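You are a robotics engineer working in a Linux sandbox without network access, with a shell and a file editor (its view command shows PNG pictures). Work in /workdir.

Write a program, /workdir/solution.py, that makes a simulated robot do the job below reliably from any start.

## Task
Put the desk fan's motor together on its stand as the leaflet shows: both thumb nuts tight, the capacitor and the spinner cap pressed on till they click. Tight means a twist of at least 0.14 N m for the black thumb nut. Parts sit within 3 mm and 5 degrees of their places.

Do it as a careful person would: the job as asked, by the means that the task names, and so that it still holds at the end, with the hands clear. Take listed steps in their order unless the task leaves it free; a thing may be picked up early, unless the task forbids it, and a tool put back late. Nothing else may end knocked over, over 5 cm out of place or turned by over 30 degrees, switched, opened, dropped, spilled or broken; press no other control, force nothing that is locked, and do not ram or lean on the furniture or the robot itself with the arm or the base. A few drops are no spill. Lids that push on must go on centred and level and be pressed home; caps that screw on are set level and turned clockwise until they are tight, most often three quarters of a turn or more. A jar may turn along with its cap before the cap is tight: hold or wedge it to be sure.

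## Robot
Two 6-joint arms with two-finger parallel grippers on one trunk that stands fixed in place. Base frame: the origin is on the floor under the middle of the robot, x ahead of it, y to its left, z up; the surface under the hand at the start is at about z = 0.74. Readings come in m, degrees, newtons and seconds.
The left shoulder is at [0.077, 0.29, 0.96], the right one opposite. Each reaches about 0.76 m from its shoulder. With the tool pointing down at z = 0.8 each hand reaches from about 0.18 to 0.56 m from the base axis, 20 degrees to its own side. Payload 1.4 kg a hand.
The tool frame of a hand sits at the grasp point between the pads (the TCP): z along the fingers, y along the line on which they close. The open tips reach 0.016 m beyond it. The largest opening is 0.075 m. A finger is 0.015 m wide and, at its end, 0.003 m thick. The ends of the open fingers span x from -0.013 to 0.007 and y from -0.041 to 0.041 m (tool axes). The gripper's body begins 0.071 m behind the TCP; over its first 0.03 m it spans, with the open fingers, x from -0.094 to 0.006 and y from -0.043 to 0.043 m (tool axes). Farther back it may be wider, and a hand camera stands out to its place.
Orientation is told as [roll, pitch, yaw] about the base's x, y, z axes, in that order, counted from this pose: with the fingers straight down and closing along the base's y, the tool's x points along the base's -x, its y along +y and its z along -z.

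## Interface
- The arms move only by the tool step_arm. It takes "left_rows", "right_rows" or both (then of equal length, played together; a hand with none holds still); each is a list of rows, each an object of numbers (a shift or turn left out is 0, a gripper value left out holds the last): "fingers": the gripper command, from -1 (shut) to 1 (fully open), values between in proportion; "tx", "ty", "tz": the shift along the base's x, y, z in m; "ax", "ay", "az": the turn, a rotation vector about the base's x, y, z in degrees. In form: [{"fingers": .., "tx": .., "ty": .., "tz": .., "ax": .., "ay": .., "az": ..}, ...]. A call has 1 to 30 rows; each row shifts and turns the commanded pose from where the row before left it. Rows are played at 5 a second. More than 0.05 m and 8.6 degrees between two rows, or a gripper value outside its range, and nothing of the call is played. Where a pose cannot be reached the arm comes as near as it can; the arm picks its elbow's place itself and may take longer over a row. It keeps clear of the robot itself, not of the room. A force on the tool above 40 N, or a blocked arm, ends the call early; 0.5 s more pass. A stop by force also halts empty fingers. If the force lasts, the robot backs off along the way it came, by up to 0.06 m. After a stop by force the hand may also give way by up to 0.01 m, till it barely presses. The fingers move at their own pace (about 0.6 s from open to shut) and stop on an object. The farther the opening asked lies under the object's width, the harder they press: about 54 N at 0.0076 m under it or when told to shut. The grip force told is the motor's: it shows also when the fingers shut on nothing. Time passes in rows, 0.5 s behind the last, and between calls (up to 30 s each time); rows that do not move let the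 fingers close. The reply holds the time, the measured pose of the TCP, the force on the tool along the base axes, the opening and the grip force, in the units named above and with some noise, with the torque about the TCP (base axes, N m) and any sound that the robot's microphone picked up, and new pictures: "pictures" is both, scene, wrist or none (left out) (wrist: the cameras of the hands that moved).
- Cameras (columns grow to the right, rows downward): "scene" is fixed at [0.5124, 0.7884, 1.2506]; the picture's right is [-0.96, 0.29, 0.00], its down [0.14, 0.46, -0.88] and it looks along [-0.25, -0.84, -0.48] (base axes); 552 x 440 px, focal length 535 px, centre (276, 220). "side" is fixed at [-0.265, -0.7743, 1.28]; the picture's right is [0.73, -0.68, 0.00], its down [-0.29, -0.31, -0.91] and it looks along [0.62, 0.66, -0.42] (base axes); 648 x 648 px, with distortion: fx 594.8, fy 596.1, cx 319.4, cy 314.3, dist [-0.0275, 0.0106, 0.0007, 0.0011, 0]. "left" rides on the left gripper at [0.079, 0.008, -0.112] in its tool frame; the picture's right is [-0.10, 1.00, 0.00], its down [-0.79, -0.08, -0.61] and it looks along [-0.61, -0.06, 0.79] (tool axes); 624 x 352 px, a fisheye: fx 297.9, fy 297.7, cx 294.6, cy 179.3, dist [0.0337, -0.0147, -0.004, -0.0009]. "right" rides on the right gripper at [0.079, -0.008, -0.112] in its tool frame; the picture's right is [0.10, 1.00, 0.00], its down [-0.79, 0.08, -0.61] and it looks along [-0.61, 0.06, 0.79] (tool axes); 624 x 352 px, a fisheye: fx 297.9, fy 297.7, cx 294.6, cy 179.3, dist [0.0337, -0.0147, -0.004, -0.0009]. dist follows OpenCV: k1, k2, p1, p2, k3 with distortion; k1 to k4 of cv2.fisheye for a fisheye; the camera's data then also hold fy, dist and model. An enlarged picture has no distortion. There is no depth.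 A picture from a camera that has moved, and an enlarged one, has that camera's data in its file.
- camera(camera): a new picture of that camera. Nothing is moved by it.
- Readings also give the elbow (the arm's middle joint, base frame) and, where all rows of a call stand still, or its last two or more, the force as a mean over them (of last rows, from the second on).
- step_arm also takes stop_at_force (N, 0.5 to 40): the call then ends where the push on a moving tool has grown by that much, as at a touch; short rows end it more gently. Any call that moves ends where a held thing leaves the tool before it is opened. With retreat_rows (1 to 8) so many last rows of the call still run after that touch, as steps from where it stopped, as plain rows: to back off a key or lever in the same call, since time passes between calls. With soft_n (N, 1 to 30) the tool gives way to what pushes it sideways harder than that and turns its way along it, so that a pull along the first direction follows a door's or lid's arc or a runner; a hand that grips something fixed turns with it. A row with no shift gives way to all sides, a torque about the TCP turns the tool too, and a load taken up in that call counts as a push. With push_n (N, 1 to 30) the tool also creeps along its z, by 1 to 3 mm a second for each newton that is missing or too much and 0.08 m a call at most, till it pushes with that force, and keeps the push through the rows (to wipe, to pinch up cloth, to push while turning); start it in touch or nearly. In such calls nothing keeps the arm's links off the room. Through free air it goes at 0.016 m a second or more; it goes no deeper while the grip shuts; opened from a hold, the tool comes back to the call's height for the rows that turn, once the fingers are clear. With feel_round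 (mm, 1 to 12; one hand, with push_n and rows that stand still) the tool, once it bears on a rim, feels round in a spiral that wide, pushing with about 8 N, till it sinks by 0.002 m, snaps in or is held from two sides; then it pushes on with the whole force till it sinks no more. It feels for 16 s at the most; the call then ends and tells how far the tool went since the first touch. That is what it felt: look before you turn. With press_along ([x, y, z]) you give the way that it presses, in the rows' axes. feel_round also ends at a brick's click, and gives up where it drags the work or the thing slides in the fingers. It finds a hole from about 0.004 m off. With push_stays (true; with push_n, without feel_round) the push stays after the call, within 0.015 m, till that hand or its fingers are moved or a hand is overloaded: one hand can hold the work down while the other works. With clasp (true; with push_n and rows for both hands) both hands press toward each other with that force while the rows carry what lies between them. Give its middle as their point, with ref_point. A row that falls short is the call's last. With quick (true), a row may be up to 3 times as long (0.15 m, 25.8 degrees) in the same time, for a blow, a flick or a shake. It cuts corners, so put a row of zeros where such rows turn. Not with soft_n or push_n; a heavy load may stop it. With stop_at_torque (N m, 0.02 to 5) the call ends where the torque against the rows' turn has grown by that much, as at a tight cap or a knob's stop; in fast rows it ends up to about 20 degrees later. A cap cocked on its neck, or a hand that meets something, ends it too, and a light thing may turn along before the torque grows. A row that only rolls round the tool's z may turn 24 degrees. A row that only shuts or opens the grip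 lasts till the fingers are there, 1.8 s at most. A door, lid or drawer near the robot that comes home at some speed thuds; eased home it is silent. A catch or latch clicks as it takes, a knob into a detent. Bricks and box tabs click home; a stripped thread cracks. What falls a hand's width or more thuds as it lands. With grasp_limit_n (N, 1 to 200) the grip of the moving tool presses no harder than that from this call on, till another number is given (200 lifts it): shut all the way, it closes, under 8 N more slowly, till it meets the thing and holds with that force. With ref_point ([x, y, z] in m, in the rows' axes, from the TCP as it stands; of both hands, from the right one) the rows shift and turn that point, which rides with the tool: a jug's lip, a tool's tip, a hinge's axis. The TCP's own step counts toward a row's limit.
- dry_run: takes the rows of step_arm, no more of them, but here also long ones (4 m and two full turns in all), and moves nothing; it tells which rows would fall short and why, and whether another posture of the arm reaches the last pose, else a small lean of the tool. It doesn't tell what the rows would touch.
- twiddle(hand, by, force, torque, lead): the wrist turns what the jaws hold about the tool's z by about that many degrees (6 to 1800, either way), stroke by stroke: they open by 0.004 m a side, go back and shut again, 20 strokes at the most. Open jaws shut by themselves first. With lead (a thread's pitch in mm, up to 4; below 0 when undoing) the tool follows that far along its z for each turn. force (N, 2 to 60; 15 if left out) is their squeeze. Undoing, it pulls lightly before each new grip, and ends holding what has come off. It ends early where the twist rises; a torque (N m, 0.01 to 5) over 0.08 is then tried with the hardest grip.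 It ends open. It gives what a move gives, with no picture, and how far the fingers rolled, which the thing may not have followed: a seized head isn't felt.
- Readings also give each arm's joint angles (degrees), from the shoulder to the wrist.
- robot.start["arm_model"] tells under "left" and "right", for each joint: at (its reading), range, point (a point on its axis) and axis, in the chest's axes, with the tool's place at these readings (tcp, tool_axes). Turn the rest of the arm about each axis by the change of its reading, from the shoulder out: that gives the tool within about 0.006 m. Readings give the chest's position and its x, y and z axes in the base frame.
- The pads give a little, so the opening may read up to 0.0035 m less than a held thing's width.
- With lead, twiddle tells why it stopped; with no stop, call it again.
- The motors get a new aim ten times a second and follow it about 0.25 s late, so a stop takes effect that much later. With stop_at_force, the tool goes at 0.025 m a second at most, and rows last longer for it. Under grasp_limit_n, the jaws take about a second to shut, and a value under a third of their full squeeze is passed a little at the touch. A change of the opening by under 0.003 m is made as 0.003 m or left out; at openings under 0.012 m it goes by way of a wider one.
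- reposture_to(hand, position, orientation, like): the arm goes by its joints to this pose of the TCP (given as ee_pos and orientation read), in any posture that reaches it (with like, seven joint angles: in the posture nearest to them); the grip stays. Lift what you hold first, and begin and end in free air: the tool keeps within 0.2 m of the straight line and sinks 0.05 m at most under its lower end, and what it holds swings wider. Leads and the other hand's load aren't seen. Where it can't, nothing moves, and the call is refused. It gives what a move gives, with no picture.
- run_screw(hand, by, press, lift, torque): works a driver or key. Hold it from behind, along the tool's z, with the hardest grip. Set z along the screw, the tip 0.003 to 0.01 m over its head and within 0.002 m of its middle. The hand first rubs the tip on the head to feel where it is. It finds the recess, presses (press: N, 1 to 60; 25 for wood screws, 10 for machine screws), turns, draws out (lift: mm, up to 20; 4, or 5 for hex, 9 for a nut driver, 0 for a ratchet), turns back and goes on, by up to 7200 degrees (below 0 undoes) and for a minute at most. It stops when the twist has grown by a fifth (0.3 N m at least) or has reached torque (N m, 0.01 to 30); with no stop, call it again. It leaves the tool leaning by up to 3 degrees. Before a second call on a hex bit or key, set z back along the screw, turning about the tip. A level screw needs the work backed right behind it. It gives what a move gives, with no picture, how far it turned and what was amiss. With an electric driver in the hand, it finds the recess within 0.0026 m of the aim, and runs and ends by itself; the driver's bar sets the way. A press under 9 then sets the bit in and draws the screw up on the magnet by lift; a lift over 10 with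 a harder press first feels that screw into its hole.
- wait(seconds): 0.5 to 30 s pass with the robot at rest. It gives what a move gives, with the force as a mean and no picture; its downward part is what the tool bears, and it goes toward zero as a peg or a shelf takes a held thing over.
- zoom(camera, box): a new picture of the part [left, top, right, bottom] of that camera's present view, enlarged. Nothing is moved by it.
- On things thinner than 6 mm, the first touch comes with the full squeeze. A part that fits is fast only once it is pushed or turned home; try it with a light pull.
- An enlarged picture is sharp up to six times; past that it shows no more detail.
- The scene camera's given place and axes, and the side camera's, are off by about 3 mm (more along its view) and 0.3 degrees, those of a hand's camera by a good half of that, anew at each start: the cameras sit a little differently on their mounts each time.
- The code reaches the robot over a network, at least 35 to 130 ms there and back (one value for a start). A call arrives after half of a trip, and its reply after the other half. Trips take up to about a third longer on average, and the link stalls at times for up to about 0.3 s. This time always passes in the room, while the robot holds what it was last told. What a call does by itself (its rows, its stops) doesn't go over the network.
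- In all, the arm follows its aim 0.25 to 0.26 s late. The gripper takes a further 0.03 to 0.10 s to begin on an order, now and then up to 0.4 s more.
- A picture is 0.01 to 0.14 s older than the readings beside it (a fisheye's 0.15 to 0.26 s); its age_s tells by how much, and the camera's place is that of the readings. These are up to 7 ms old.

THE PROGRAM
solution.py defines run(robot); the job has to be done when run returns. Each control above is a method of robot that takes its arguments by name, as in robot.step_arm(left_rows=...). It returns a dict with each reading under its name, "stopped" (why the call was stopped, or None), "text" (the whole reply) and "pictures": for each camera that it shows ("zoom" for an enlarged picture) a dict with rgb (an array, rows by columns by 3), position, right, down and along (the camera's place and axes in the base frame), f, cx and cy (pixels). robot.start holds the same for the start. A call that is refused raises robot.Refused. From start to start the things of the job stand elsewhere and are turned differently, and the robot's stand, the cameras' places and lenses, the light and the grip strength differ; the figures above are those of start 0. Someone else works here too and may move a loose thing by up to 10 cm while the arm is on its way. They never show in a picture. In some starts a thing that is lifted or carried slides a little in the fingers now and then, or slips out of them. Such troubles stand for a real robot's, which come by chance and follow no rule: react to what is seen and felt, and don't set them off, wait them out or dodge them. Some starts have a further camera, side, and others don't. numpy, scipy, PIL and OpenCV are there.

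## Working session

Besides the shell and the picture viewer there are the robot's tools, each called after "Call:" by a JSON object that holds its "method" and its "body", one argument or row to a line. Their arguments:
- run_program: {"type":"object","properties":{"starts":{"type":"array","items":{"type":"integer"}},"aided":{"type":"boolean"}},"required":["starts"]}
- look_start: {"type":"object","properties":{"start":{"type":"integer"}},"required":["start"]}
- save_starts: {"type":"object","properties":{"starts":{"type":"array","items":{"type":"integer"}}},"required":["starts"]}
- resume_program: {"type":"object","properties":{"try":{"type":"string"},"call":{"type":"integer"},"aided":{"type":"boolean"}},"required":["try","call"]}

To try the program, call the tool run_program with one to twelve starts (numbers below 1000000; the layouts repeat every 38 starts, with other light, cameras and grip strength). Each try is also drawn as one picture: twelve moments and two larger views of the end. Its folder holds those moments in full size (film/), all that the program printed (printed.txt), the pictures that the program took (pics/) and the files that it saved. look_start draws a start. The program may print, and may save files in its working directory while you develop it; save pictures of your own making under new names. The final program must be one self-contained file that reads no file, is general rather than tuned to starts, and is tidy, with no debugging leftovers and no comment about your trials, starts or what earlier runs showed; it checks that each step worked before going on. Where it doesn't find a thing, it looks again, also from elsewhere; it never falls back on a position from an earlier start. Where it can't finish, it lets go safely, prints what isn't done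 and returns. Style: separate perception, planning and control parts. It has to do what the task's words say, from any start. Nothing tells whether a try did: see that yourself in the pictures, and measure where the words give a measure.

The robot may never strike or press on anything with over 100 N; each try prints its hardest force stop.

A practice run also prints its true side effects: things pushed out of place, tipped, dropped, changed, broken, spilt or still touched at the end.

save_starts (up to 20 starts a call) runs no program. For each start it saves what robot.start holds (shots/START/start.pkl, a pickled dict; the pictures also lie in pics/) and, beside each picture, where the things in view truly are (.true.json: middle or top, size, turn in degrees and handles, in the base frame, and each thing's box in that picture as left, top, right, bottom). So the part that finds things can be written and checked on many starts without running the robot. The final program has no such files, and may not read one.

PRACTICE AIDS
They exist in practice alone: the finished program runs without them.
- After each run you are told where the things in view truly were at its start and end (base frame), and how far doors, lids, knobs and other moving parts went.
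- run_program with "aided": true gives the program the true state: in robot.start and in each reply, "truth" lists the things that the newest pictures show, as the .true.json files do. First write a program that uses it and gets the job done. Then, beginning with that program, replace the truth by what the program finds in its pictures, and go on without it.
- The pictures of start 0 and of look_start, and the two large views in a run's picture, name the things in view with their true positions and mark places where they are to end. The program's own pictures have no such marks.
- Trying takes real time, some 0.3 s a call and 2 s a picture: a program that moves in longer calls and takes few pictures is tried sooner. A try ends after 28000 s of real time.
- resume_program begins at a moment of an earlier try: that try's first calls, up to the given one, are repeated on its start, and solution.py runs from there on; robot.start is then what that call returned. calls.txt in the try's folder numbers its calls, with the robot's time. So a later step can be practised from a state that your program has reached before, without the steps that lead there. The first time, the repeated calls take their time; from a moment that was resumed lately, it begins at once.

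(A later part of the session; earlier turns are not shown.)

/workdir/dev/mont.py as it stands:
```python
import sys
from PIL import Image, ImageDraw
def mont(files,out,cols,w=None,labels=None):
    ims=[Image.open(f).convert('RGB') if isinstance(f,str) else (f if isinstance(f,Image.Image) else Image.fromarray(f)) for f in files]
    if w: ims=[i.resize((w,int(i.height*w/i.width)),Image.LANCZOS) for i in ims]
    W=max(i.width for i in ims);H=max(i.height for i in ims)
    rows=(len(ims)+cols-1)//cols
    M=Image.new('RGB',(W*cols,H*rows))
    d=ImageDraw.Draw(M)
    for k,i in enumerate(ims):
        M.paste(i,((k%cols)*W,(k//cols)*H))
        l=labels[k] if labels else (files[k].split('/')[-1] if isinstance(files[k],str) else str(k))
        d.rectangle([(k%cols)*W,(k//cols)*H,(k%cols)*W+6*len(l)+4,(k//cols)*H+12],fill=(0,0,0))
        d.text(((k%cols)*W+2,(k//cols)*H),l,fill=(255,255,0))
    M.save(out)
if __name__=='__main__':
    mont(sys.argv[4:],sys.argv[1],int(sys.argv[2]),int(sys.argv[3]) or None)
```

```bash
cd /workdir && cat src/60_arm.py src/65_seat.py src/70_job.py
```

```text
# ======================================================================================
# Control
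# ======================================================================================

STIFFNESS = np.array([80.0, 80.0, 80.0, 10.0, 10.0, 10.0])
STICKING = np.radians([0.19, 0.6, 0.33, 0.15, 0.26, 0.2])
HAIR, SCATTER = np.radians(0.06), np.radians(0.2)
LONGEST_ROW, WIDEST_TURN = 0.045, np.radians(7.8)


class Blocked(Exception):
    """An arm could not go where it was sent."""


class Setback(Exception):
    """A step has not worked out and has to be begun anew."""


class Arm:
    """Moves one arm. Its joints are springs (N m a radian) that stick, so the aim is kept ahead of each
    joint by what it sticks and by what it gives under the load. The aim itself cannot be read: it is
    reckoned from the rows and put right by how far the joints miss their goals in free air."""

    def __init__(self, robot, hand, planner):
        self.robot, self.hand, self.planner = robot, hand, planner
        self.aim, self.aim_doubt = hand.q.copy(), np.full(6, SCATTER ** 2)
        self.sticking = STICKING.copy()
        self.text = ""

    def take(self, reply, passed=()):
        """Takes in the readings of a reply; passed are the postures on the way there."""
        hand = self.hand
        q = hand.chain.solve(read_pose(reply, hand.side))
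        for motion in np.diff([hand.q, *passed, q], axis=0):
            hand.model.follow(motion)
        hand.q, hand.gap, self.text = q, reply[hand.side + "_finger_gap"], reply["text"]
        return reply

    def lose_aim(self):
        self.aim, self.aim_doubt = self.hand.q.copy(), np.full(6, np.radians(1) ** 2)

    def step(self, rows, passed=(), **options):
        return self.take(self.robot.step_arm(**{self.hand.side + "_rows": rows}, **options), passed)

    def _send(self, aims, passed=(), opening=None):
        """Takes the aim through these postures, one a row."""
        poses, rows = self.hand.chain.forward(np.vstack([self.aim, *aims])), []
        for twist in map(twist_between, poses, poses[1:]):
            count = 1 + int(max(np.linalg.norm(twist[:3]) / 0.049, np.linalg.norm(twist[3:]) / np.radians(8.5)))
            values = np.r_[twist[:3], np.degrees(twist[3:])] / count
            rows += [dict(zip(("tx", "ty", "tz", "ax", "ay", "az"), values.tolist())) for _ in range(count)]
        rows.append({})
        if opening is not None:
            rows[0]["fingers"] = 2 * opening / WIDEST - 1
        heard = ""
        for first in range(0, len(rows), 30):
            reply = self.step(rows[first:first + 30], passed[first:first + 30][:-2])
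            self.text = heard = heard + self.text
            if reply["stopped"] or "out of reach" in reply["text"]:
                self.lose_aim()
                raise Blocked("the arm was stopped")
        self.aim = aims[-1].copy()

    def _give(self, q, push=0.0):
        """How far the joints give when the tool bears its load and pushes down with so many newtons."""
        load = self.hand.load
        T, points, axes = self.hand.chain.frames(q)
        point = carry(T @ load.local, load.shape.centre * UP) if load else carry(T, (0, 0, 0.016))
        return np.cross(axes, point - points) @ UP * ((load.kind.weight if load else 0) - push) / STIFFNESS

    def play(self, postures, opening=None, push=None):
        """Goes through the postures, one a row; with a push (N, downward), it may be in touch."""
        hand = self.hand
        at, way, aims = hand.q, np.zeros(6), []
        for q in postures:
            moves = np.abs(q - at) > HAIR
            way, at = np.where(moves, np.sign(q - at), way), np.where(moves, q, at)
            aims.append(q + way * self.sticking + self._give(q, push or 0))
            aims[-1][0] += abs(way[0]) * (way[0] * hand.model.BACKLASH - hand.model.trail)
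        goal = aims[-1] - way * self.sticking - self._give(postures[-1])
        self._send(aims, postures if len(postures) > 4 else (), opening)
        if push is None:
            miss, gain = goal - hand.q, self.aim_doubt / (self.aim_doubt + SCATTER ** 2)
            self.aim -= gain * miss
            self.aim_doubt = self.aim_doubt * (1 - np.abs(way) * gain) + (SCATTER / 5) ** 2
            self.sticking = np.clip(self.sticking + 0.05 * way * miss, 0.7 * STICKING, 1.4 * STICKING)

    def postures(self, poses):
        postures = self.hand.model.solve(np.asarray(poses))
        if np.any(self.hand.chain.slack(postures) < 0):
            raise Blocked("out of reach")
        return postures

    def glide(self, T, step=10 * MM, **options):
        """Goes along the straight line to a pose of the tool."""
        start = self.hand.pose
        twist = twist_between(start, T)
        count = 1 + int(max(np.linalg.norm(twist[:3]) / step, np.linalg.norm(twist[3:]) / np.radians(4)))
        self.play(self.postures([nudged(start, twist * k / count) for k in range(1, count + 1)]), **options)

    def settle(self, T, tolerance, point=(0, 0, 0.01), tries=4):
        """Corrects until the point (in the tool's frame) is where the pose T would have it."""
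        for _ in range(tries):
            if np.linalg.norm((carry(self.hand.pose, point) - carry(T, point)) * (1, 1, 0.7)) < tolerance:
                break
            self.glide(T)

    def travel(self, T, opening=None):
        """Goes to a pose of the tool on a way that is clear of everything."""
        hand = self.hand
        route = self.planner.route(hand, self.postures(T), max(hand.gap, opening or 0))
        if not route:
            raise Blocked("no clear way")
        path, room = route
        poses = hand.chain.forward(path)
        twists = np.array(list(map(twist_between, poses, poses[1:])))
        pace = np.clip(0.2 + room[1:] / (1.5 * TRAVEL_MARGIN), 0.25, 1)
        rows = np.maximum(np.linalg.norm(twists[:, :3], axis=1) / LONGEST_ROW,
                          np.linalg.norm(twists[:, 3:], axis=1) / WIDEST_TURN) / pace
        clock = np.r_[0, np.cumsum(rows + 1e-6)]
        ticks = np.linspace(0, max(clock[-1] - 0.3, 0), 1 + int(np.ceil(clock[-1])))[1:].tolist() + [clock[-1]]
        self.play(np.array([np.interp(ticks, clock, joint) for joint in path.T]).T, opening)

    def press(self, q, newtons):
        """Pushes straight down from the posture q, by 3 N more with each row."""
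        aim = q + self._give(q, newtons)
        count = 1 + int(np.abs(aim - self.aim).max() / np.abs(self._give(q, 3) - self._give(q)).max())
        self._send(np.linspace(self.aim, aim, count + 1)[1:])

    def relax(self):
        """Takes the aim back to where the arm is, so that it neither bears nor presses."""
        self._send(np.linspace(self.aim, self.hand.q, 2 + int(np.abs(self.aim - self.hand.q).max() / 0.04))[1:])

    def open(self, opening):
        self.step([{"fingers": 2 * opening / WIDEST - 1}])

    def shut(self, newtons):
        self.step([{"fingers": -1.0}], grasp_limit_n=newtons)
class Seating:
    """Brings the thing in a hand down onto its seat on the stand."""

    def __init__(self, arm, eyes, seat, guide):
        """The guide is the part, if any, into which or onto which the thing goes first."""
        self.arm, self.eyes, self.seat, self.guide = arm, eyes, seat, guide
        self.hand, self.thing, self.stand = arm.hand, arm.hand.load, eyes.world.stand
        self.mouth = self.thing.kind.mouth
        self.placed = None

    def choose(self, T):
        """Fixes which way round the thing goes, from the tool's pose at the seat."""
        wanted = inverse(self.stand.pose @ self.seat) @ T @ self.thing.local
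        self.placed = self.seat @ min(self.thing.kind.alike, key=lambda way: np.abs(way - wanted).sum())

    def goal(self, height):
        """The tool's pose with the thing at this height over its seat."""
        T = raised(self.placed, height)
        if self.guide:
            origin, axis = self.guide.local[:3, 3], self.guide.local[:3, 2]
            level = carry(self.guide.local, self.guide.shape.hull)[:, 2].max()
            aside = (origin + axis * (level - origin[2]) / axis[2]) * (1, 1, 0)
            T = shifted(T, aside * np.clip(2 * height / self.mouth - 0.5, 0, 1))
        return self.stand.pose @ T @ inverse(self.thing.local)

    def height(self):
        here = inverse(self.stand.pose) @ self.thing.pose
        return (carry(here, self.thing.shape.centre) - carry(self.placed, self.thing.shape.centre))[2]

    def look(self):
        if not self.eyes.measure(self.hand, self.stand):
            raise Setback("the stand is not where it was")
        if self.guide:
            self.eyes.measure(self.hand, self.guide)
        if not self.eyes.measure(self.hand, self.thing):
            raise Setback("it has slid in the fingers")

    def stir(self, push):
        """Rubs the thing lightly round on what it has met, so that it drops in where it can."""
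        T, steps = self.goal(self.height() - 0.5 * MM), np.arange(27)
        spiral = (0.8 + 0.14 * steps) * MM * np.exp(0.8j * steps)
        poses = shifted(T, np.c_[spiral.real, spiral.imag, 0 * steps])
        self.arm.play(self.arm.postures([*poses, raised(T, -MM)]), push=push)

    def sink(self, low):
        """Lowers the thing to a height over its seat; tells whether it got there."""
        while self.height() > low + 2 * MM:
            before = self.height()
            target = max(min(before - (4 if before > self.mouth - 4 * MM else 14) * MM, self.mouth - 2.5 * MM), low - MM)
            self.arm.glide(self.goal(target), 6 * MM, push=1.0)
            if self.height() > target + 2 * MM + 0.25 * (before - target - 5 * MM) and self.height() > low + 2 * MM:
                before = self.height()
                self.stir(0.9 if before > self.mouth - 4 * MM else 1.8)
                if self.height() > before - 1.5 * MM:
                    return False
        return True

    def lower(self, low=0.0):
        arm = self.arm
        arm.travel(self.goal(self.mouth + 14 * MM))
        for attempt in range(8):
            if attempt % 2 == 0:
                self.look()
            arm.glide(self.goal(self.mouth + 3 * MM), 6 * MM)
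            arm.settle(self.goal(self.mouth + 3 * MM), 1.1 * MM, self.thing.local[:3, 3], 3)
            if self.sink(low):
                return
            arm.glide(self.goal(self.mouth + 5 * MM), 6 * MM, push=0.0)
        raise Setback("it does not go in")
# ======================================================================================
# The job
# ======================================================================================

class Job:
    def __init__(self, robot):
        self.robot = robot
        self.world = World(robot.start)
        self.eyes = Eyes(robot, self.world)
        self.planner = Planner(self.world)
        self.arms = [Arm(robot, hand, self.planner) for hand in self.world.hands]
        self.parked = set()

    def use(self, arm):
        """Gets the other arm out of the way."""
        self.parked.discard(arm)
        for other in set(self.arms) - self.parked - {arm}:
            side = np.sign(other.hand.base[1])
            other.travel(pose((0.27, 0.44 * side, 0.97), tool_rotation(20 * side)))
            self.parked.add(other)

    def rest_flat(self, thing):
        """Takes in that a thing stands flat on the table or a board, if it looks so."""
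        T = thing.pose
        levels = [level for level in (TABLE, BOARD_TOP) if abs(T[2, 3] - level) < 3.5 * MM]
        if levels and tilt_of(T) < 3:
            flat = pose((*T[:2, 3], levels[0]), swing(T[:3, 2], UP) @ T[:3, :3])
            self.world.observe(thing, ROOM, flat, np.linalg.inv(doubt_of((1, 1, 0.3 * MM), 0.2, 1000)))

    def take(self, arm, thing, onward, newtons):
        hand = arm.hand
        for _ in range(3):
            grasp = self.planner.picks(hand, thing, onward)
            if grasp is None:
                raise Setback("no grasp")
            hold = inverse(thing.pose) @ grasp.pose
            arm.travel(backed_off(grasp.pose, APPROACH), grasp.opening)
            if not self.eyes.measure(hand, thing):
                raise Setback("not there")
            self.rest_flat(thing)
            change = twist_between(grasp.pose, thing.pose @ hold)
            if np.linalg.norm(change[:3]) < 4 * MM and np.linalg.norm(change[3:]) < np.radians(3):
                break
        T = thing.pose @ hold; grasp.seen = grasp.pose @ inverse(hold)
        arm.glide(backed_off(T, 0.6 * APPROACH))
        arm.glide(T, 6 * MM)
        arm.settle(T, 0.8 * MM)
        arm.shut(newtons)
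        if not grasp.width - 5 * MM < hand.gap < grasp.width + 2 * MM:
            raise Setback("missed")
        T, pad = thing.pose, carry(hand.pose, (0, 0, 10 * MM))
        across = hand.pose[:3, 1]
        T = pose(pad, swing(T[:3, :3] @ hold[:3, 1], across)) @ pose(-pad) @ T
        T = shifted(T, across * ((pad - carry(T, thing.shape.centre * UP)) @ across))
        self.world.place(thing, hand, T, doubt_of((1.2 * MM, 0.5 * MM, 1.0 * MM), (1.5, 3), 1.5, hand.pose[:3, :3]))
        hand.load = thing
        return grasp

    def let_go(self, arm, parent, opening):
        hand, thing = arm.hand, arm.hand.load
        T = thing.pose
        arm.open(opening)
        hand.load = None
        self.world.place(thing, parent, T, doubt_of(1.0 * MM, 1.5))
```

```bash
cd /workdir && cat dev/harness.py dev/ins.py dev/x3.py dev/lib.py
```

```text
# ---------------- development harness ----------------
import os, pickle, time, traceback, sys
np.set_printoptions(precision=2, suppress=True, linewidth=220)
SC = np.r_[[1000] * 3, [57.3] * 3]
NAMES = {STAND: 'blue motor stand', SMALL_BOARD: 'small fan parts board', LARGE_BOARD: 'large fan parts board', BUSH: 'bronze bush', STATOR: 'wound stator', ROTOR: 'rotor with its shaft', COLLAR: 'red fibre collar', SHELL: 'front motor shell', NUT: 'black thumb nut', CAPACITOR: 'yellow run capacitor', BLADE: 'teal fan blade', CAP: 'white spinner cap'}
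class Dev:
    n = 0; pics = 0; log = None; t0 = time.time(); truth = []; sim = 0
def say(*a):
    if Dev.log is None: Dev.log = open('dev.txt', 'w')
    print('[%d %.0f]' % (Dev.n, Dev.sim), *a, file=Dev.log, flush=True)
class Logged:
    def __init__(s, robot): s._r = robot; s.start = robot.start; s.Refused = robot.Refused; Dev.truth = robot.start.get('truth', [])
    def __getattr__(s, name):
        def call(**kw):
            Dev.n += 1
            rep = getattr(s._r, name)(**kw)
            if rep.get('truth'): Dev.truth = rep['truth']
            if 'time_s' in rep:
                Dev.sim = rep['time_s']
                h = 'left' if 'left_rows' in kw or kw.get('hand') == 'left' else 'right'
                std = ('time_s', 'left_', 'right_', 'chest', 'left joints', 'right joints', 'truth')
                ex = [l[:260] for l in rep['text'].split('\n') if l and not l.startswith(std)]
                rows = kw.get(h + '_rows', [])
                say('  ', name[:4], h[0], len(rows), {k: v for k, v in kw.items() if 'rows' not in k} or '', np.round(np.array(rep[h + '_ee_pos']) * 1000, 1), 'F', rep[h + '_force'], 'M', rep[h + '_moment'], 'g %.1f' % (rep[h + '_finger_gap'] * 1000), rep['stopped'] or '', ex or '')
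            return rep
        return call
def overlay(pic, shape, T, others, name, k=1):
    im = pic.rgb.copy(); o = Outline(pic, shape, T, others, most=1500)
    if len(o.index):
        for u, q in zip(o.pixels, o.support()):
            cv2.circle(im, tuple(int(x) for x in u * 16), 9, (0, 255, 0) if q > 0.4 else (255, 0, 255), -1, cv2.LINE_AA, 4)
    Dev.pics += 1; os.makedirs('ov', exist_ok=True)
    cv2.putText(im, '%d %s' % (Dev.n, name), (4, 18), 0, 0.6, (255, 255, 0), 2)
    cv2.imwrite('ov/%03d_%03d.jpg' % (Dev.n, Dev.pics), im[..., ::-1])
_match = Eyes.match
def match(self, picture, thing):
    t = time.process_time(); fit = _match(self, picture, thing)
    say('match', thing.kind.name, 'score %.2f share %.2f' % (fit.score, fit.share), 'inn', twist_between(thing.pose, fit.pose) * SC, 'sd', np.sqrt(np.diag(self.world.doubt(thing, picture.hand))) * SC, 't %.1f' % (time.process_time() - t))
    overlay(picture, thing.shape, fit.pose, self.world.bodies(thing), '%s %.2f' % (thing.kind.name, fit.score))
    return fit
Eyes.match = match
_identify = Eyes.identify
def identify(self, picture, thing, *a, **k):
    t = time.process_time(); fits = _identify(self, picture, thing, *a, **k)
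    say('identify', thing.kind.name, [('%.2f' % f.score, round(tilt_of(f.pose))) for f in fits], 't %.1f' % (time.process_time() - t))
    if fits: overlay(picture, thing.shape, fits[0].pose, self.world.bodies(thing), 'id %s %.2f' % (thing.kind.name, fits[0].score))
    return fits
Eyes.identify = identify
_glide = Arm.glide
def glide(self, T, *a, **k):
    e0 = twist_between(self.hand.pose, T); q0 = self.hand.q; ok = _glide(self, T, *a, **k)
    say('     glide', e0[:3] * 1000, '->', twist_between(T, self.hand.pose) * SC, 'lag', np.degrees(self.aim - self.hand.q), k.get('push', ''))
    return ok
Arm.glide = glide
def tell(s, tag):
    T = inverse(s.stand.pose @ s.placed) @ s.thing.pose
    say('OFFSET', s.thing.kind.name, tag, (inverse(s.stand.pose) @ s.thing.pose - s.placed)[:3, 3] * 1000, 'mouth %.0f tilt %.2f spin %.2f' % (s.mouth * 1000, tilt_of(T), heading(T[:3, 0])), 'goal', (s.goal(s.height()) - s.hand.pose)[:2, 3] * 1000)
def _told(name):
    f = getattr(Seating, name)
    def g(self, *a, **k):
        if name != 'look': tell(self, 'before ' + name)
        r = f(self, *a, **k); tell(self, 'after ' + name); return r
    setattr(Seating, name, g)
for n_ in ('look', 'stir', 'sink'): _told(n_)
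def truths(kind): return [t for t in Dev.truth if t['name'] == NAMES[kind]]
def tell_truth(*kinds):
    for kind in kinds:
        for t in truths(kind): say('TRUE', kind.name, t['centre'], 'yaw', t.get('yaw'), 'tilt', t.get('tilt'), t['foot_top_z'])
def snapshot(job, name):
    w = job.world; items = [ROOM] + w.hands + w.things
    d = dict(n=Dev.n, P=w.covariance, parked=[a in job.parked for a in job.arms], fixtures=[(s.corners, T) for s, T in w.fixtures[1:]], extra=getattr(job, 'extra', None),
             start={k: v for k, v in Dev.start.items()},
             hands=[dict(errors=h.model.errors, trail=h.model.trail, mount=h.mount, q=h.q, gap=h.gap, qs=h.q_when_seen, load=h.load and items.index(h.load), aim=a.aim, ad=a.aim_doubt, st=a.sticking) for h, a in zip(w.hands, job.arms)],
             things=[(items.index(t.parent), t.local) for t in w.things])
    pickle.dump(d, open('ck_%s.pkl' % name, 'wb')); say('CHECKPOINT', name, 'call', Dev.n)
def begin(robot, ck=None):
    robot = Logged(robot)
    if ck is None:
        Dev.start = robot.start; return Job(robot)
    d = pickle.load(open(ck, 'rb')); Dev.start = robot.start = d['start']; Dev.n = d['n']; job = Job(robot); w = job.world; items = [ROOM] + w.hands + w.things
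    w.covariance = d['P']; job.parked = {a for a, p in zip(job.arms, d['parked']) if p}; job.extra = d['extra']
    w.fixtures[1:] = [(Shape([Solid(c / MM, weight=0, spacing=10)], 10 * MM), T) for c, T in d['fixtures']]
    for h, a, x in zip(w.hands, job.arms, d['hands']):
        h.model.errors, h.model.trail, h.mount, h.q, h.gap, h.q_when_seen, a.aim = x['errors'], x['trail'], x['mount'], x['q'], x['gap'], x['qs'], x['aim']
        a.aim_doubt, a.sticking = x['ad'], x['st']
        h.load = x['load'] and items[x['load']]
    for t, (p, local) in zip(w.things, d['things']): t.parent, t.local = items[p], local
    return job
def aided_survey(job):
    w, e = job.world, job.eyes
    for kind in NAMES:
        for th, t in zip(w.of_kind(kind), truths(kind)):
            R = yawed(t.get('yaw', 0) + (90 if 'board' in kind.name else 0)); T = pose(np.array(t['centre']) - R @ kind.shape.centre, R); flat = 'board' in kind.name or kind is STAND
            if flat: T[2, 3] = TABLE
            w.place(th, ROOM, T, doubt_of((.004, .004, .0001), .02, 2) if flat else doubt_of(.003, 8, 5))
    x = w.boards[0].pose[0, 3]
    w.fixtures.append((Shape([Solid([(x * 1000 + a, y, z) for a, z in ((165, 740), (165, 860), (330, 1020), (450, 1020), (450, 740)) for y in (-500, 500)], weight=0, spacing=10)], 10 * MM), np.eye(4)))
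    for arm in job.arms:
        h = arm.hand; old = h.mount; f = e.calibrate(e.wide(h)); say('mount', f.score, twist_between(old, h.mount) * SC)
    for arm in job.arms[::-1]:
        h = arm.hand; side = np.sign(h.base[1]); job.use(arm)
        for yaw, lean, at in ((-25, -5, (0.30, 0.12, 0.96)), (30, 5, (0.36, 0.2, 0.94))):
            arm.travel(pose((at[0] + (x - 0.36) / 2, at[1] * side, at[2]), tool_rotation(yaw * side, lean)))
            p = e.wide(h)
            for th in (w.stand, w.boards[int(side < 0)]): e.measure(h, th, p)
            e.measure(h, w.stand)
def aided_identify(job, arm, thing):
    h = arm.hand; c = thing.centre; out = unit((c - h.base) * (1, 1, 0)); job.use(arm)
    T = pose(c - 0.03 * out + UP * 0.11, tool_rotation(heading(out), 10))
    for back in np.arange(0, 0.2, 0.01):
        if np.isfinite(job.planner.strain(h, shifted(T, -back * out))): break
    arm.travel(shifted(T, -back * out))
    p = job.eyes.zoom(h, [c], thing.shape.radius + 8 * MM); f = job.eyes.identify(p, thing, c, 6 * MM)[0]
    job.world.place(thing, ROOM, f.pose, doubt_of(10 * MM, 20)); job.eyes.accept(p, thing, f); job.rest_flat(thing)
    say('identified', thing.kind.name, thing.centre * 1000, tilt_of(thing.pose)); tell_truth(thing.kind)
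def guarded(body):
    def run(robot):
        try: body(robot)
        except Exception: say(traceback.format_exc()); print(traceback.format_exc()[-900:])
        print('calls', Dev.n, 'sim', Dev.sim, 'real %.0f cpu %.0f' % (time.time() - Dev.t0, time.process_time()))
    return run
def fetch(job, arm, thing, seat, newtons=50, short=0.0, steepest=40, guide=None):
    w, e, P, h = job.world, job.eyes, job.planner, arm.hand
    for k in range(3):
        t = min(truths(thing.kind), key=lambda t: np.linalg.norm(t['centre'] - thing.centre), default=None)
        if t: w.place(thing, ROOM, pose(np.array(t['centre']) - thing.shape.centre), doubt_of(.003, 8, 5))
        aided_identify(job, arm, thing)
        if thing.kind is NUT and thing.pose[2, 2] < 0: w.place(thing, ROOM, thing.pose @ NUT.flip, doubt_of(.001, 2))
        try: g = job.take(arm, thing, lambda load, width: P.seating(h, thing, seat, load, width, steepest, short), newtons); break
        except Setback as x:
            say('SETBACK', x); arm.open(0.05); arm.glide(raised(h.pose, 0.08)); e.wide(h)
    say('grasp', thing.kind.name, g.cost, steepness(g.pose), thing.local[:3, 3] * 1000)
    r = P.seating(h, thing, seat, inverse(g.pose) @ g.seen, g.width, steepest + 3, short)
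    arm.glide(raised(h.pose, 40 * MM)); e.measure(h, thing)
    r = P.seating(h, thing, seat, thing.local, g.width, steepest + 3, short) or r
    s = Seating(arm, e, seat, guide); s.choose(r.pose); s.opening = r.opening
    return s
def release(job, s):
    w, e, h, arm, thing = job.world, job.eyes, s.hand, s.arm, s.thing
    z = s.height(); arm.relax(); tell(s, 'relaxed'); job.let_go(arm, w.stand, s.opening)
    w.place(thing, w.stand, raised(w.stand.pose @ s.placed, z * (thing.kind in (NUT, CAP, CAPACITOR))), doubt_of((.0007, .0007, .0015), 1.5))
    arm.glide(raised(h.pose, s.mouth + 15 * MM)); e.measure(h, w.stand); e.measure(h, thing); tell(s, 'released'); tell_truth(thing.kind, STAND)
exec(open('/workdir/dev/ins.py').read())
@guarded
def run(robot):
    job = begin(robot, '/workdir/runs/014_start31/ck_survey.pkl'); w, e, P = job.world, job.eyes, job.planner; L, R = job.arms
    one = lambda k: w.of_kind(k)[0]
    for arm, kind, guide in ((L, BUSH, None), (R, STATOR, None), (L, ROTOR, BUSH), (L, COLLAR, ROTOR), (R, SHELL, ROTOR)):
        short = 0.004 * (kind is COLLAR)
        s = fetch(job, arm, one(kind), kind.seats[0], short=short, guide=guide and one(guide))
        s.lower(short); release(job, s); snapshot(job, 'after_' + kind.name)
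import glob,json,os,sys,pickle
import numpy as np, cv2
from PIL import Image
np.set_printoptions(precision=4,suppress=True,linewidth=200)
for f in sorted(glob.glob('/workdir/src/*.py')): exec(compile(open(f).read(),f,'exec'),globals())
sys.path.insert(0,'/workdir/dev')
from mont import mont
def loadpic(f):
    f=f.replace('.png','')
    d=json.load(open(f+'.json')); d['rgb']=np.array(Image.open(f+'.png').convert('RGB')); p=Picture(d); p.name=f; return p
def draw(pic,items,k=1,crop=None):
    im=cv2.resize(pic.rgb,None,fx=k,fy=k,interpolation=cv2.INTER_CUBIC); allp=[]
    for shape,T,*oth in items:
        o=Outline(pic,shape,T,oth[0] if oth else (),most=5000)
        if len(o.index)==0: continue
        s=o.support(); allp.append(o.pixels)
        for u,q in zip(o.pixels,s):
            cv2.circle(im,tuple(int(x) for x in ((u+0.5)*k-0.5)*16),10,(0,255,0) if q>0.4 else (255,0,255),-1,cv2.LINE_AA,4)
    if crop and allp:
        a=np.vstack(allp)*k; c=(a.min(0)+a.max(0))/2; w=int((a.max(0)-a.min(0)).max()/2+crop)
        im=cv2.getRectSubPix(im,(2*w,2*w),tuple(float(x) for x in c.round()+0.5))
    return im
```

View /workdir/start0/pics/000_scene.png

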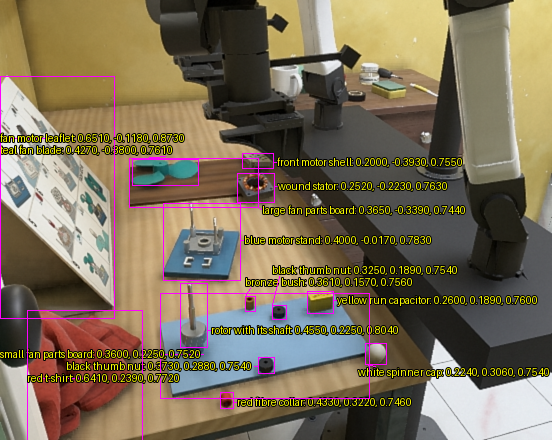

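```bash
cd /workdir && ls runs shots/31 shots/31/pics && cat shots/31/pics/*scene.true.json | head -c 3500; cat dev/t_tab.py dev/t_plan.py dev/t_reach.py; python3 dev/t_tab.py
```

```text
runs:
003_start0
004_start0
005_start0
006_start4
007_start0
007_start12
007_start17
007_start2
007_start34
007_start6
008_start0
009_start0
010_start0
011_start0
011_start12
011_start6
012_start25
012_start31
013_start12
013_start31
014_start12
014_start31
015_start31
016_start31

shots/31:
pics
start.pkl

shots/31/pics:
000_left.json
000_left.png
000_left.true.json
000_right.json
000_right.png
000_right.true.json
000_scene.json
000_scene.png
000_scene.true.json
000_side.json
000_side.png
000_side.true.json
{"time_s": 0.0, "things": [{"name": "blue motor stand", "centre": [0.446, 0.037, 0.783], "size": [0.145, 0.11, 0.086], "yaw": -47.0, "tilt": 0, "foot_top_z": [0.74, 0.826], "box": [208, 214, 307, 286]}, {"name": "bronze bush", "centre": [0.429, 0.322, 0.756], "size": [0.014, 0.014, 0.016], "yaw": 159.0, "tilt": 0, "foot_top_z": [0.748, 0.764], "box": [179, 330, 192, 348]}, {"name": "wound stator", "centre": [0.335, -0.134, 0.765], "size": [0.062, 0.062, 0.034], "yaw": 160.0, "tilt": 0, "foot_top_z": [0.748, 0.782], "box": [322, 215, 368, 242]}, {"name": "rotor with its shaft", "centre": [0.51, 0.324, 0.804], "size": [0.034, 0.034, 0.105], "yaw": -87.0, "tilt": 0, "foot_top_z": [0.752, 0.857], "box": [104, 247, 136, 328]}, {"name": "red fibre collar", "centre": [0.521, 0.268, 0.753], "size": [0.014, 0.014, 0.011], "yaw": -105.0, "tilt": 0, "foot_top_z": [0.748, 0.759], "box": [135, 305, 144, 318]}, {"name": "front motor shell", "centre": [0.281, -0.337, 0.755], "size": [0.062, 0.062, 0.021], "yaw": -72.0, "tilt": 6, "foot_top_z": [0.74, 0.77], "box": [372, 203, 407, 217]}, {"name":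 "teal fan blade", "centre": [0.462, -0.237, 0.761], "size": [0.153, 0.158, 0.026], "yaw": -95.0, "tilt": 0, "foot_top_z": [0.748, 0.774], "box": [247, 202, 328, 227]}, {"name": "black thumb nut", "centre": [0.256, 0.371, 0.746], "size": [0.02, 0.02, 0.013], "yaw": -121.0, "tilt": 0, "foot_top_z": [0.74, 0.753], "box": [315, 384, 336, 405]}, {"name": "black thumb nut", "centre": [0.289, 0.269, 0.754], "size": [0.02, 0.02, 0.013], "yaw": 44.0, "tilt": 0, "foot_top_z": [0.748, 0.761], "box": [308, 328, 326, 344]}, {"name": "yellow run capacitor", "centre": [0.334, 0.266, 0.755], "size": [0.014, 0.036, 0.025], "yaw": -30.0, "tilt": 90, "foot_top_z": [0.748, 0.762], "box": [265, 317, 296, 343]}, {"name": "white spinner cap", "centre": [0.405, 0.366, 0.758], "size": [0.024, 0.024, 0.021], "yaw": -146.0, "tilt": 0, "foot_top_z": [0.748, 0.769], "box": [176, 347, 200, 374]}, {"name": "small fan parts board", "centre": [0.415, 0.319, 0.752], "size": [0.14, 0.27, 0.024], "yaw": -87.0, "tilt": 0, "foot_top_z": [0.74, 0.764], "box": [57, 312, 325, 403]}, {"name": "large fan parts board", "centre": [0.418, -0.225, 0.744], "size": [0.2, 0.29, 0.008], "yaw": -95.0, "tilt": 0, "foot_top_z": [0.74, 0.748], "box": [225, 203, 395, 248]}, {"name": "fan motor leaflet", "centre": [0.686, -0.016, 0.873], "size": [0.42, 0.193, 0.265], "yaw": -89.0, "tilt": 0, "foot_top_z": [0.74, 1.005], "box": [13, 86, 231, 293]}, {"name": "red t-shirt", "centre": [0.691, 0.339, 0.772], "corners": [[0.573, 0.292, 0.748], [0.647, 0.24, 0.742], [0.791, 0.41, 0.743], [0.742, 0.44, 0.744]], "top_z": 0.851, "own_corners": [[0.687, 0.418, 0.741], [0.695, 0.346, 0.741], [0.593, 0.29, 0.741], [0.768, 0.394, 0.741]], "lies_open": 0.2, "neck": [0.669, 0.256, 0.745], "box": [0, 242, 92, 349]}]}from t_reach import *
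for s in range(38):
    g=truth(s); st=g('blue motor stand')[0]; o=np.array(st['centre'])-yawed(st['yaw'])@[0.0125,0,0]
    row='%2d st(%.2f,%5.2f,%4d)'%(s,o[0],o[1],st['yaw'])
    for n,a in(('bronze bush','bu'),('red fibre collar','co'),('black thumb nut','nu'),('yellow run capacitor','ca'),('white spinner cap','cp'),('wound stator','sr'),('front motor shell','sh'),('teal fan blade','bl')):
        for t in g(n):
            b=np.array([.06,.3*np.sign(t['centre'][1])]); row+=' %s%d/%d'%(a,t['tilt'],np.linalg.norm(np.array(t['centre'][:2])-b)*100)
    print(row)
from lib import *
from t_reach import truth
import time
NAMES={STAND:'blue motor stand',SMALL_BOARD:'small fan parts board',LARGE_BOARD:'large fan parts board',BUSH:'bronze bush',STATOR:'wound stator',ROTOR:'rotor with its shaft',COLLAR:'red fibre collar',SHELL:'front motor shell',NUT:'black thumb nut',CAPACITOR:'yellow run capacitor',BLADE:'teal fan blade',CAP:'white spinner cap'}
def setup(s):
    st=pickle.load(open(f'/workdir/shots/{s}/start.pkl','rb')); w=World(st); g=truth(s)
    for kind,n in NAMES.items():
        for th,t in zip(w.of_kind(kind),g(n)):
            R=yawed(t.get('yaw',0)+(90 if 'board' in n else 0)); c=np.array(t['centre'])
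            T=pose(c-R@kind.shape.centre,R)
            if 'board' in n or kind is STAND: T[2,3]=TABLE
            w.place(th,ROOM,T,doubt_of(.001,1))
    return w
if __name__=='__main__':
    print({k.name:len(k.shape.probes) for k in NAMES},len(hand_shape(.02).probes),len(hand_shape(.02).hull),{k.name:len(k.shape.hull) for k in NAMES})
    w=setup(0); P=Planner(w)
    for th in w.parts:
        h=w.hands[int(th.centre[1]<0)]; t=time.time(); seat=th.kind.seats[0]
        r=P.picks(h,th,lambda load,width:P.seating(h,th,seat,load,width))
        print(th.kind.name,round(time.time()-t,2),r and (round(r.cost,2),steepness(r.pose).round(),r.opening,(inverse(r.pose)@th.pose)[:3,3]*1000))
        if r:
            t=time.time(); ro=P.route(h,h.model.solve(backed_off(r.pose,APPROACH)),r.opening); print('   route',ro and (len(ro[0]),ro[1].min()),round(time.time()-t,2))
from lib import *
def truth(s):
    T={}
    for f in sorted(glob.glob(f'/workdir/shots/{s}/pics/*.true.json')):
        j=json.load(open(f)); j=[v for v in j.values() if isinstance(v,list) and v and isinstance(v[0],dict)][0]
        for t in j: T[(t['name'],tuple(t['centre']))]=t
    return lambda n:[t for (k,_),t in T.items() if k==n]
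if __name__=='__main__':
  for s in range(0,38,2):
    g=truth(s); st=g('blue motor stand')[0]; o=np.array(st['centre'])-yawed(st['yaw'])@[0.0125,0,0]
    print(s,o[:2].round(2),*[(g(n)[0]['centre'],g(n)[0].get('yaw')) if g(n) else None for n in('small fan parts board','large fan parts board','fan motor leaflet','red t-shirt')])
  for n in('small fan parts board','large fan parts board','fan motor leaflet','red t-shirt','rotor with its shaft'): print(g(n)[0])
 0 st(0.40,-0.03,  69) bu0/33 co90/37 nu0/31 nu0/28 ca0/22 cp27/16 sr15/20 sh9/16 bl0/37
 1 st(0.41, 0.09, -57) bu0/44 co90/42 nu0/32 nu0/23 ca0/22 cp163/23 sr14/33 sh9/15 bl0/35
 2 st(0.45,-0.08, 125) bu0/39 co0/40 nu23/22 nu0/31 ca90/25 cp0/23 sr0/25 sh9/25 bl10/42
 3 st(0.54, 0.13, -10) bu0/55 co0/44 nu0/32 nu0/38 ca90/33 cp24/43 sr0/37 sh0/36 bl0/50
 4 st(0.54, 0.01, -84) bu0/42 co0/52 nu0/44 nu90/38 ca90/33 cp86/28 sr0/38 sh9/33 bl0/50
 5 st(0.38, 0.12, -33) bu90/31 co0/29 nu48/31 nu0/22 ca90/24 cp0/31 sr11/27 sh9/15 bl0/37
 6 st(0.39,-0.02,  33) bu90/44 co0/41 nu0/28 nu0/23 ca90/14 cp0/23 sr0/23 sh6/16 bl0/36
 7 st(0.52, 0.06, -45) bu0/47 co0/59 nu0/36 nu0/41 ca92/38 cp0/32 sr0/38 sh9/31 bl0/50
 8 st(0.34,-0.16, 149) bu0/44 co0/36 nu90/25 nu0/31 ca90/25 cp23/16 sr0/34 sh9/17 bl0/38
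 9 st(0.53, 0.07,-152) bu0/42 co0/51 nu26/26 nu0/33 ca90/36 cp23/32 sr0/42 sh6/26 bl0/48
10 st(0.49,-0.05, -21) bu0/43 co0/51 nu0/36 nu0/39 ca90/27 cp0/29 sr12/38 sh6/30 bl0/43
11 st(0.50,-0.01, 166) bu0/54 co0/29 nu0/35 nu0/37 ca90/33 cp0/27 sr0/47 sh0/28 bl0/46
12 st(0.39, 0.09, 176) bu0/31 co0/37 nu0/15 nu0/17 ca90/21 cp0/24 sr0/22 sh0/23 bl0/37
13 st(0.54,-0.01,-119) bu0/57 co0/57 nu0/42 nu0/42 ca90/33 cp0/37 sr0/37 sh9/31 bl0/50
14 st(0.44,-0.07,-130) bu0/41 co0/26 nu0/29 nu0/32 ca90/24 cp24/30 sr0/25 sh0/28 bl0/41
15 st(0.46,-0.15, -18) bu90/42 co0/46 nu24/28 nu0/32 ca90/26 cp0/20 sr0/26 sh0/27 bl0/44
16 st(0.50,-0.10, 114) bu0/55 co0/55 nu21/37 nu25/29 ca90/38 cp0/28 sr0/30 sh9/32 bl0/43
17 st(0.44, 0.08,  78) bu0/20 co0/44 nu0/33 nu0/32 ca70/21 cp0/27 sr0/25 sh9/25 bl0/41
18 st(0.50, 0.04, -17) bu90/55 co0/43 nu21/32 nu0/34 ca90/35 cp0/41 sr0/36 sh6/27 bl0/39
19 st(0.46, 0.07,-176) bu90/49 co0/44 nu0/31 nu0/29 ca90/24 cp0/22 sr0/28 sh6/19 bl0/41
20 st(0.44, 0.04,-175) bu90/45 co0/42 nu0/27 nu22/15 ca92/16 cp24/27 sr10/27 sh9/14 bl0/34
21 st(0.55, 0.01, 108) bu90/60 co0/56 nu0/32 nu90/31 ca90/37 cp29/39 sr10/38 sh9/31 bl0/47
22 st(0.57, 0.03, -88) bu0/57 co0/53 nu0/32 nu0/35 ca90/33 cp0/37 sr14/37 sh9/29 bl0/49
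23 st(0.59,-0.02, 106) bu0/59 co0/49 nu0/29 nu0/41 ca90/32 cp0/33 sr15/44 sh9/27 bl0/42
24 st(0.48,-0.01,-123) bu0/37 co0/44 nu22/28 nu0/27 ca105/23 cp0/19 sr15/26 sh0/27 bl0/41
25 st(0.42, 0.04, -20) bu0/44 co0/41 nu0/32 nu0/30 ca90/23 cp0/27 sr0/33 sh6/21 bl0/41
26 st(0.47, 0.04,  68) bu0/39 co0/38 nu0/28 nu0/30 ca90/25 cp26/20 sr0/27 sh9/24 bl0/39
27 st(0.49, 0.14, -41) bu0/48 co90/55 nu0/42 nu0/34 ca90/27 cp0/39 sr0/31 sh6/24 bl0/44
28 st(0.56,-0.07, -90) bu0/56 co90/53 nu0/38 nu0/38 ca90/44 cp0/35 sr0/36 sh9/40 bl0/51
29 st(0.53,-0.07, -46) bu0/47 co90/52 nu0/30 nu0/42 ca90/33 cp0/43 sr0/36 sh6/36 bl0/50
30 st(0.49, 0.08, 108) bu0/27 co0/40 nu26/35 nu0/30 ca0/30 cp0/38 sr12/35 sh6/25 bl0/43
31 st(0.44, 0.05, -47) bu0/36 co0/46 nu0/20 nu0/23 ca90/27 cp0/35 sr0/32 sh6/22 bl0/40
32 st(0.52,-0.07,  24) bu0/52 co0/49 nu23/31 nu0/37 ca90/31 cp0/35 sr0/30 sh9/29 bl0/50
33 st(0.57, 0.09, -28) bu0/45 co0/52 nu0/43 nu0/39 ca90/35 cp0/38 sr0/37 sh9/30 bl0/50
34 st(0.43,-0.02,  10) bu0/34 co0/43 nu0/15 nu0/23 ca0/20 cp180/12 sr0/23 sh0/20 bl0/36
35 st(0.46, 0.05,-145) bu0/46 co0/39 nu0/34 nu0/30 ca61/21 cp29/25 sr13/26 sh9/26 bl0/41
36 st(0.54, 0.01,-163) bu0/30 co0/48 nu0/39 nu0/37 ca0/30 cp0/31 sr12/34 sh8/29 bl0/46
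37 st(0.52, 0.03,-172) bu0/50 co0/42 nu0/37 nu90/25 ca90/31 cp0/28 sr0/52 sh8/26 bl0/45
```

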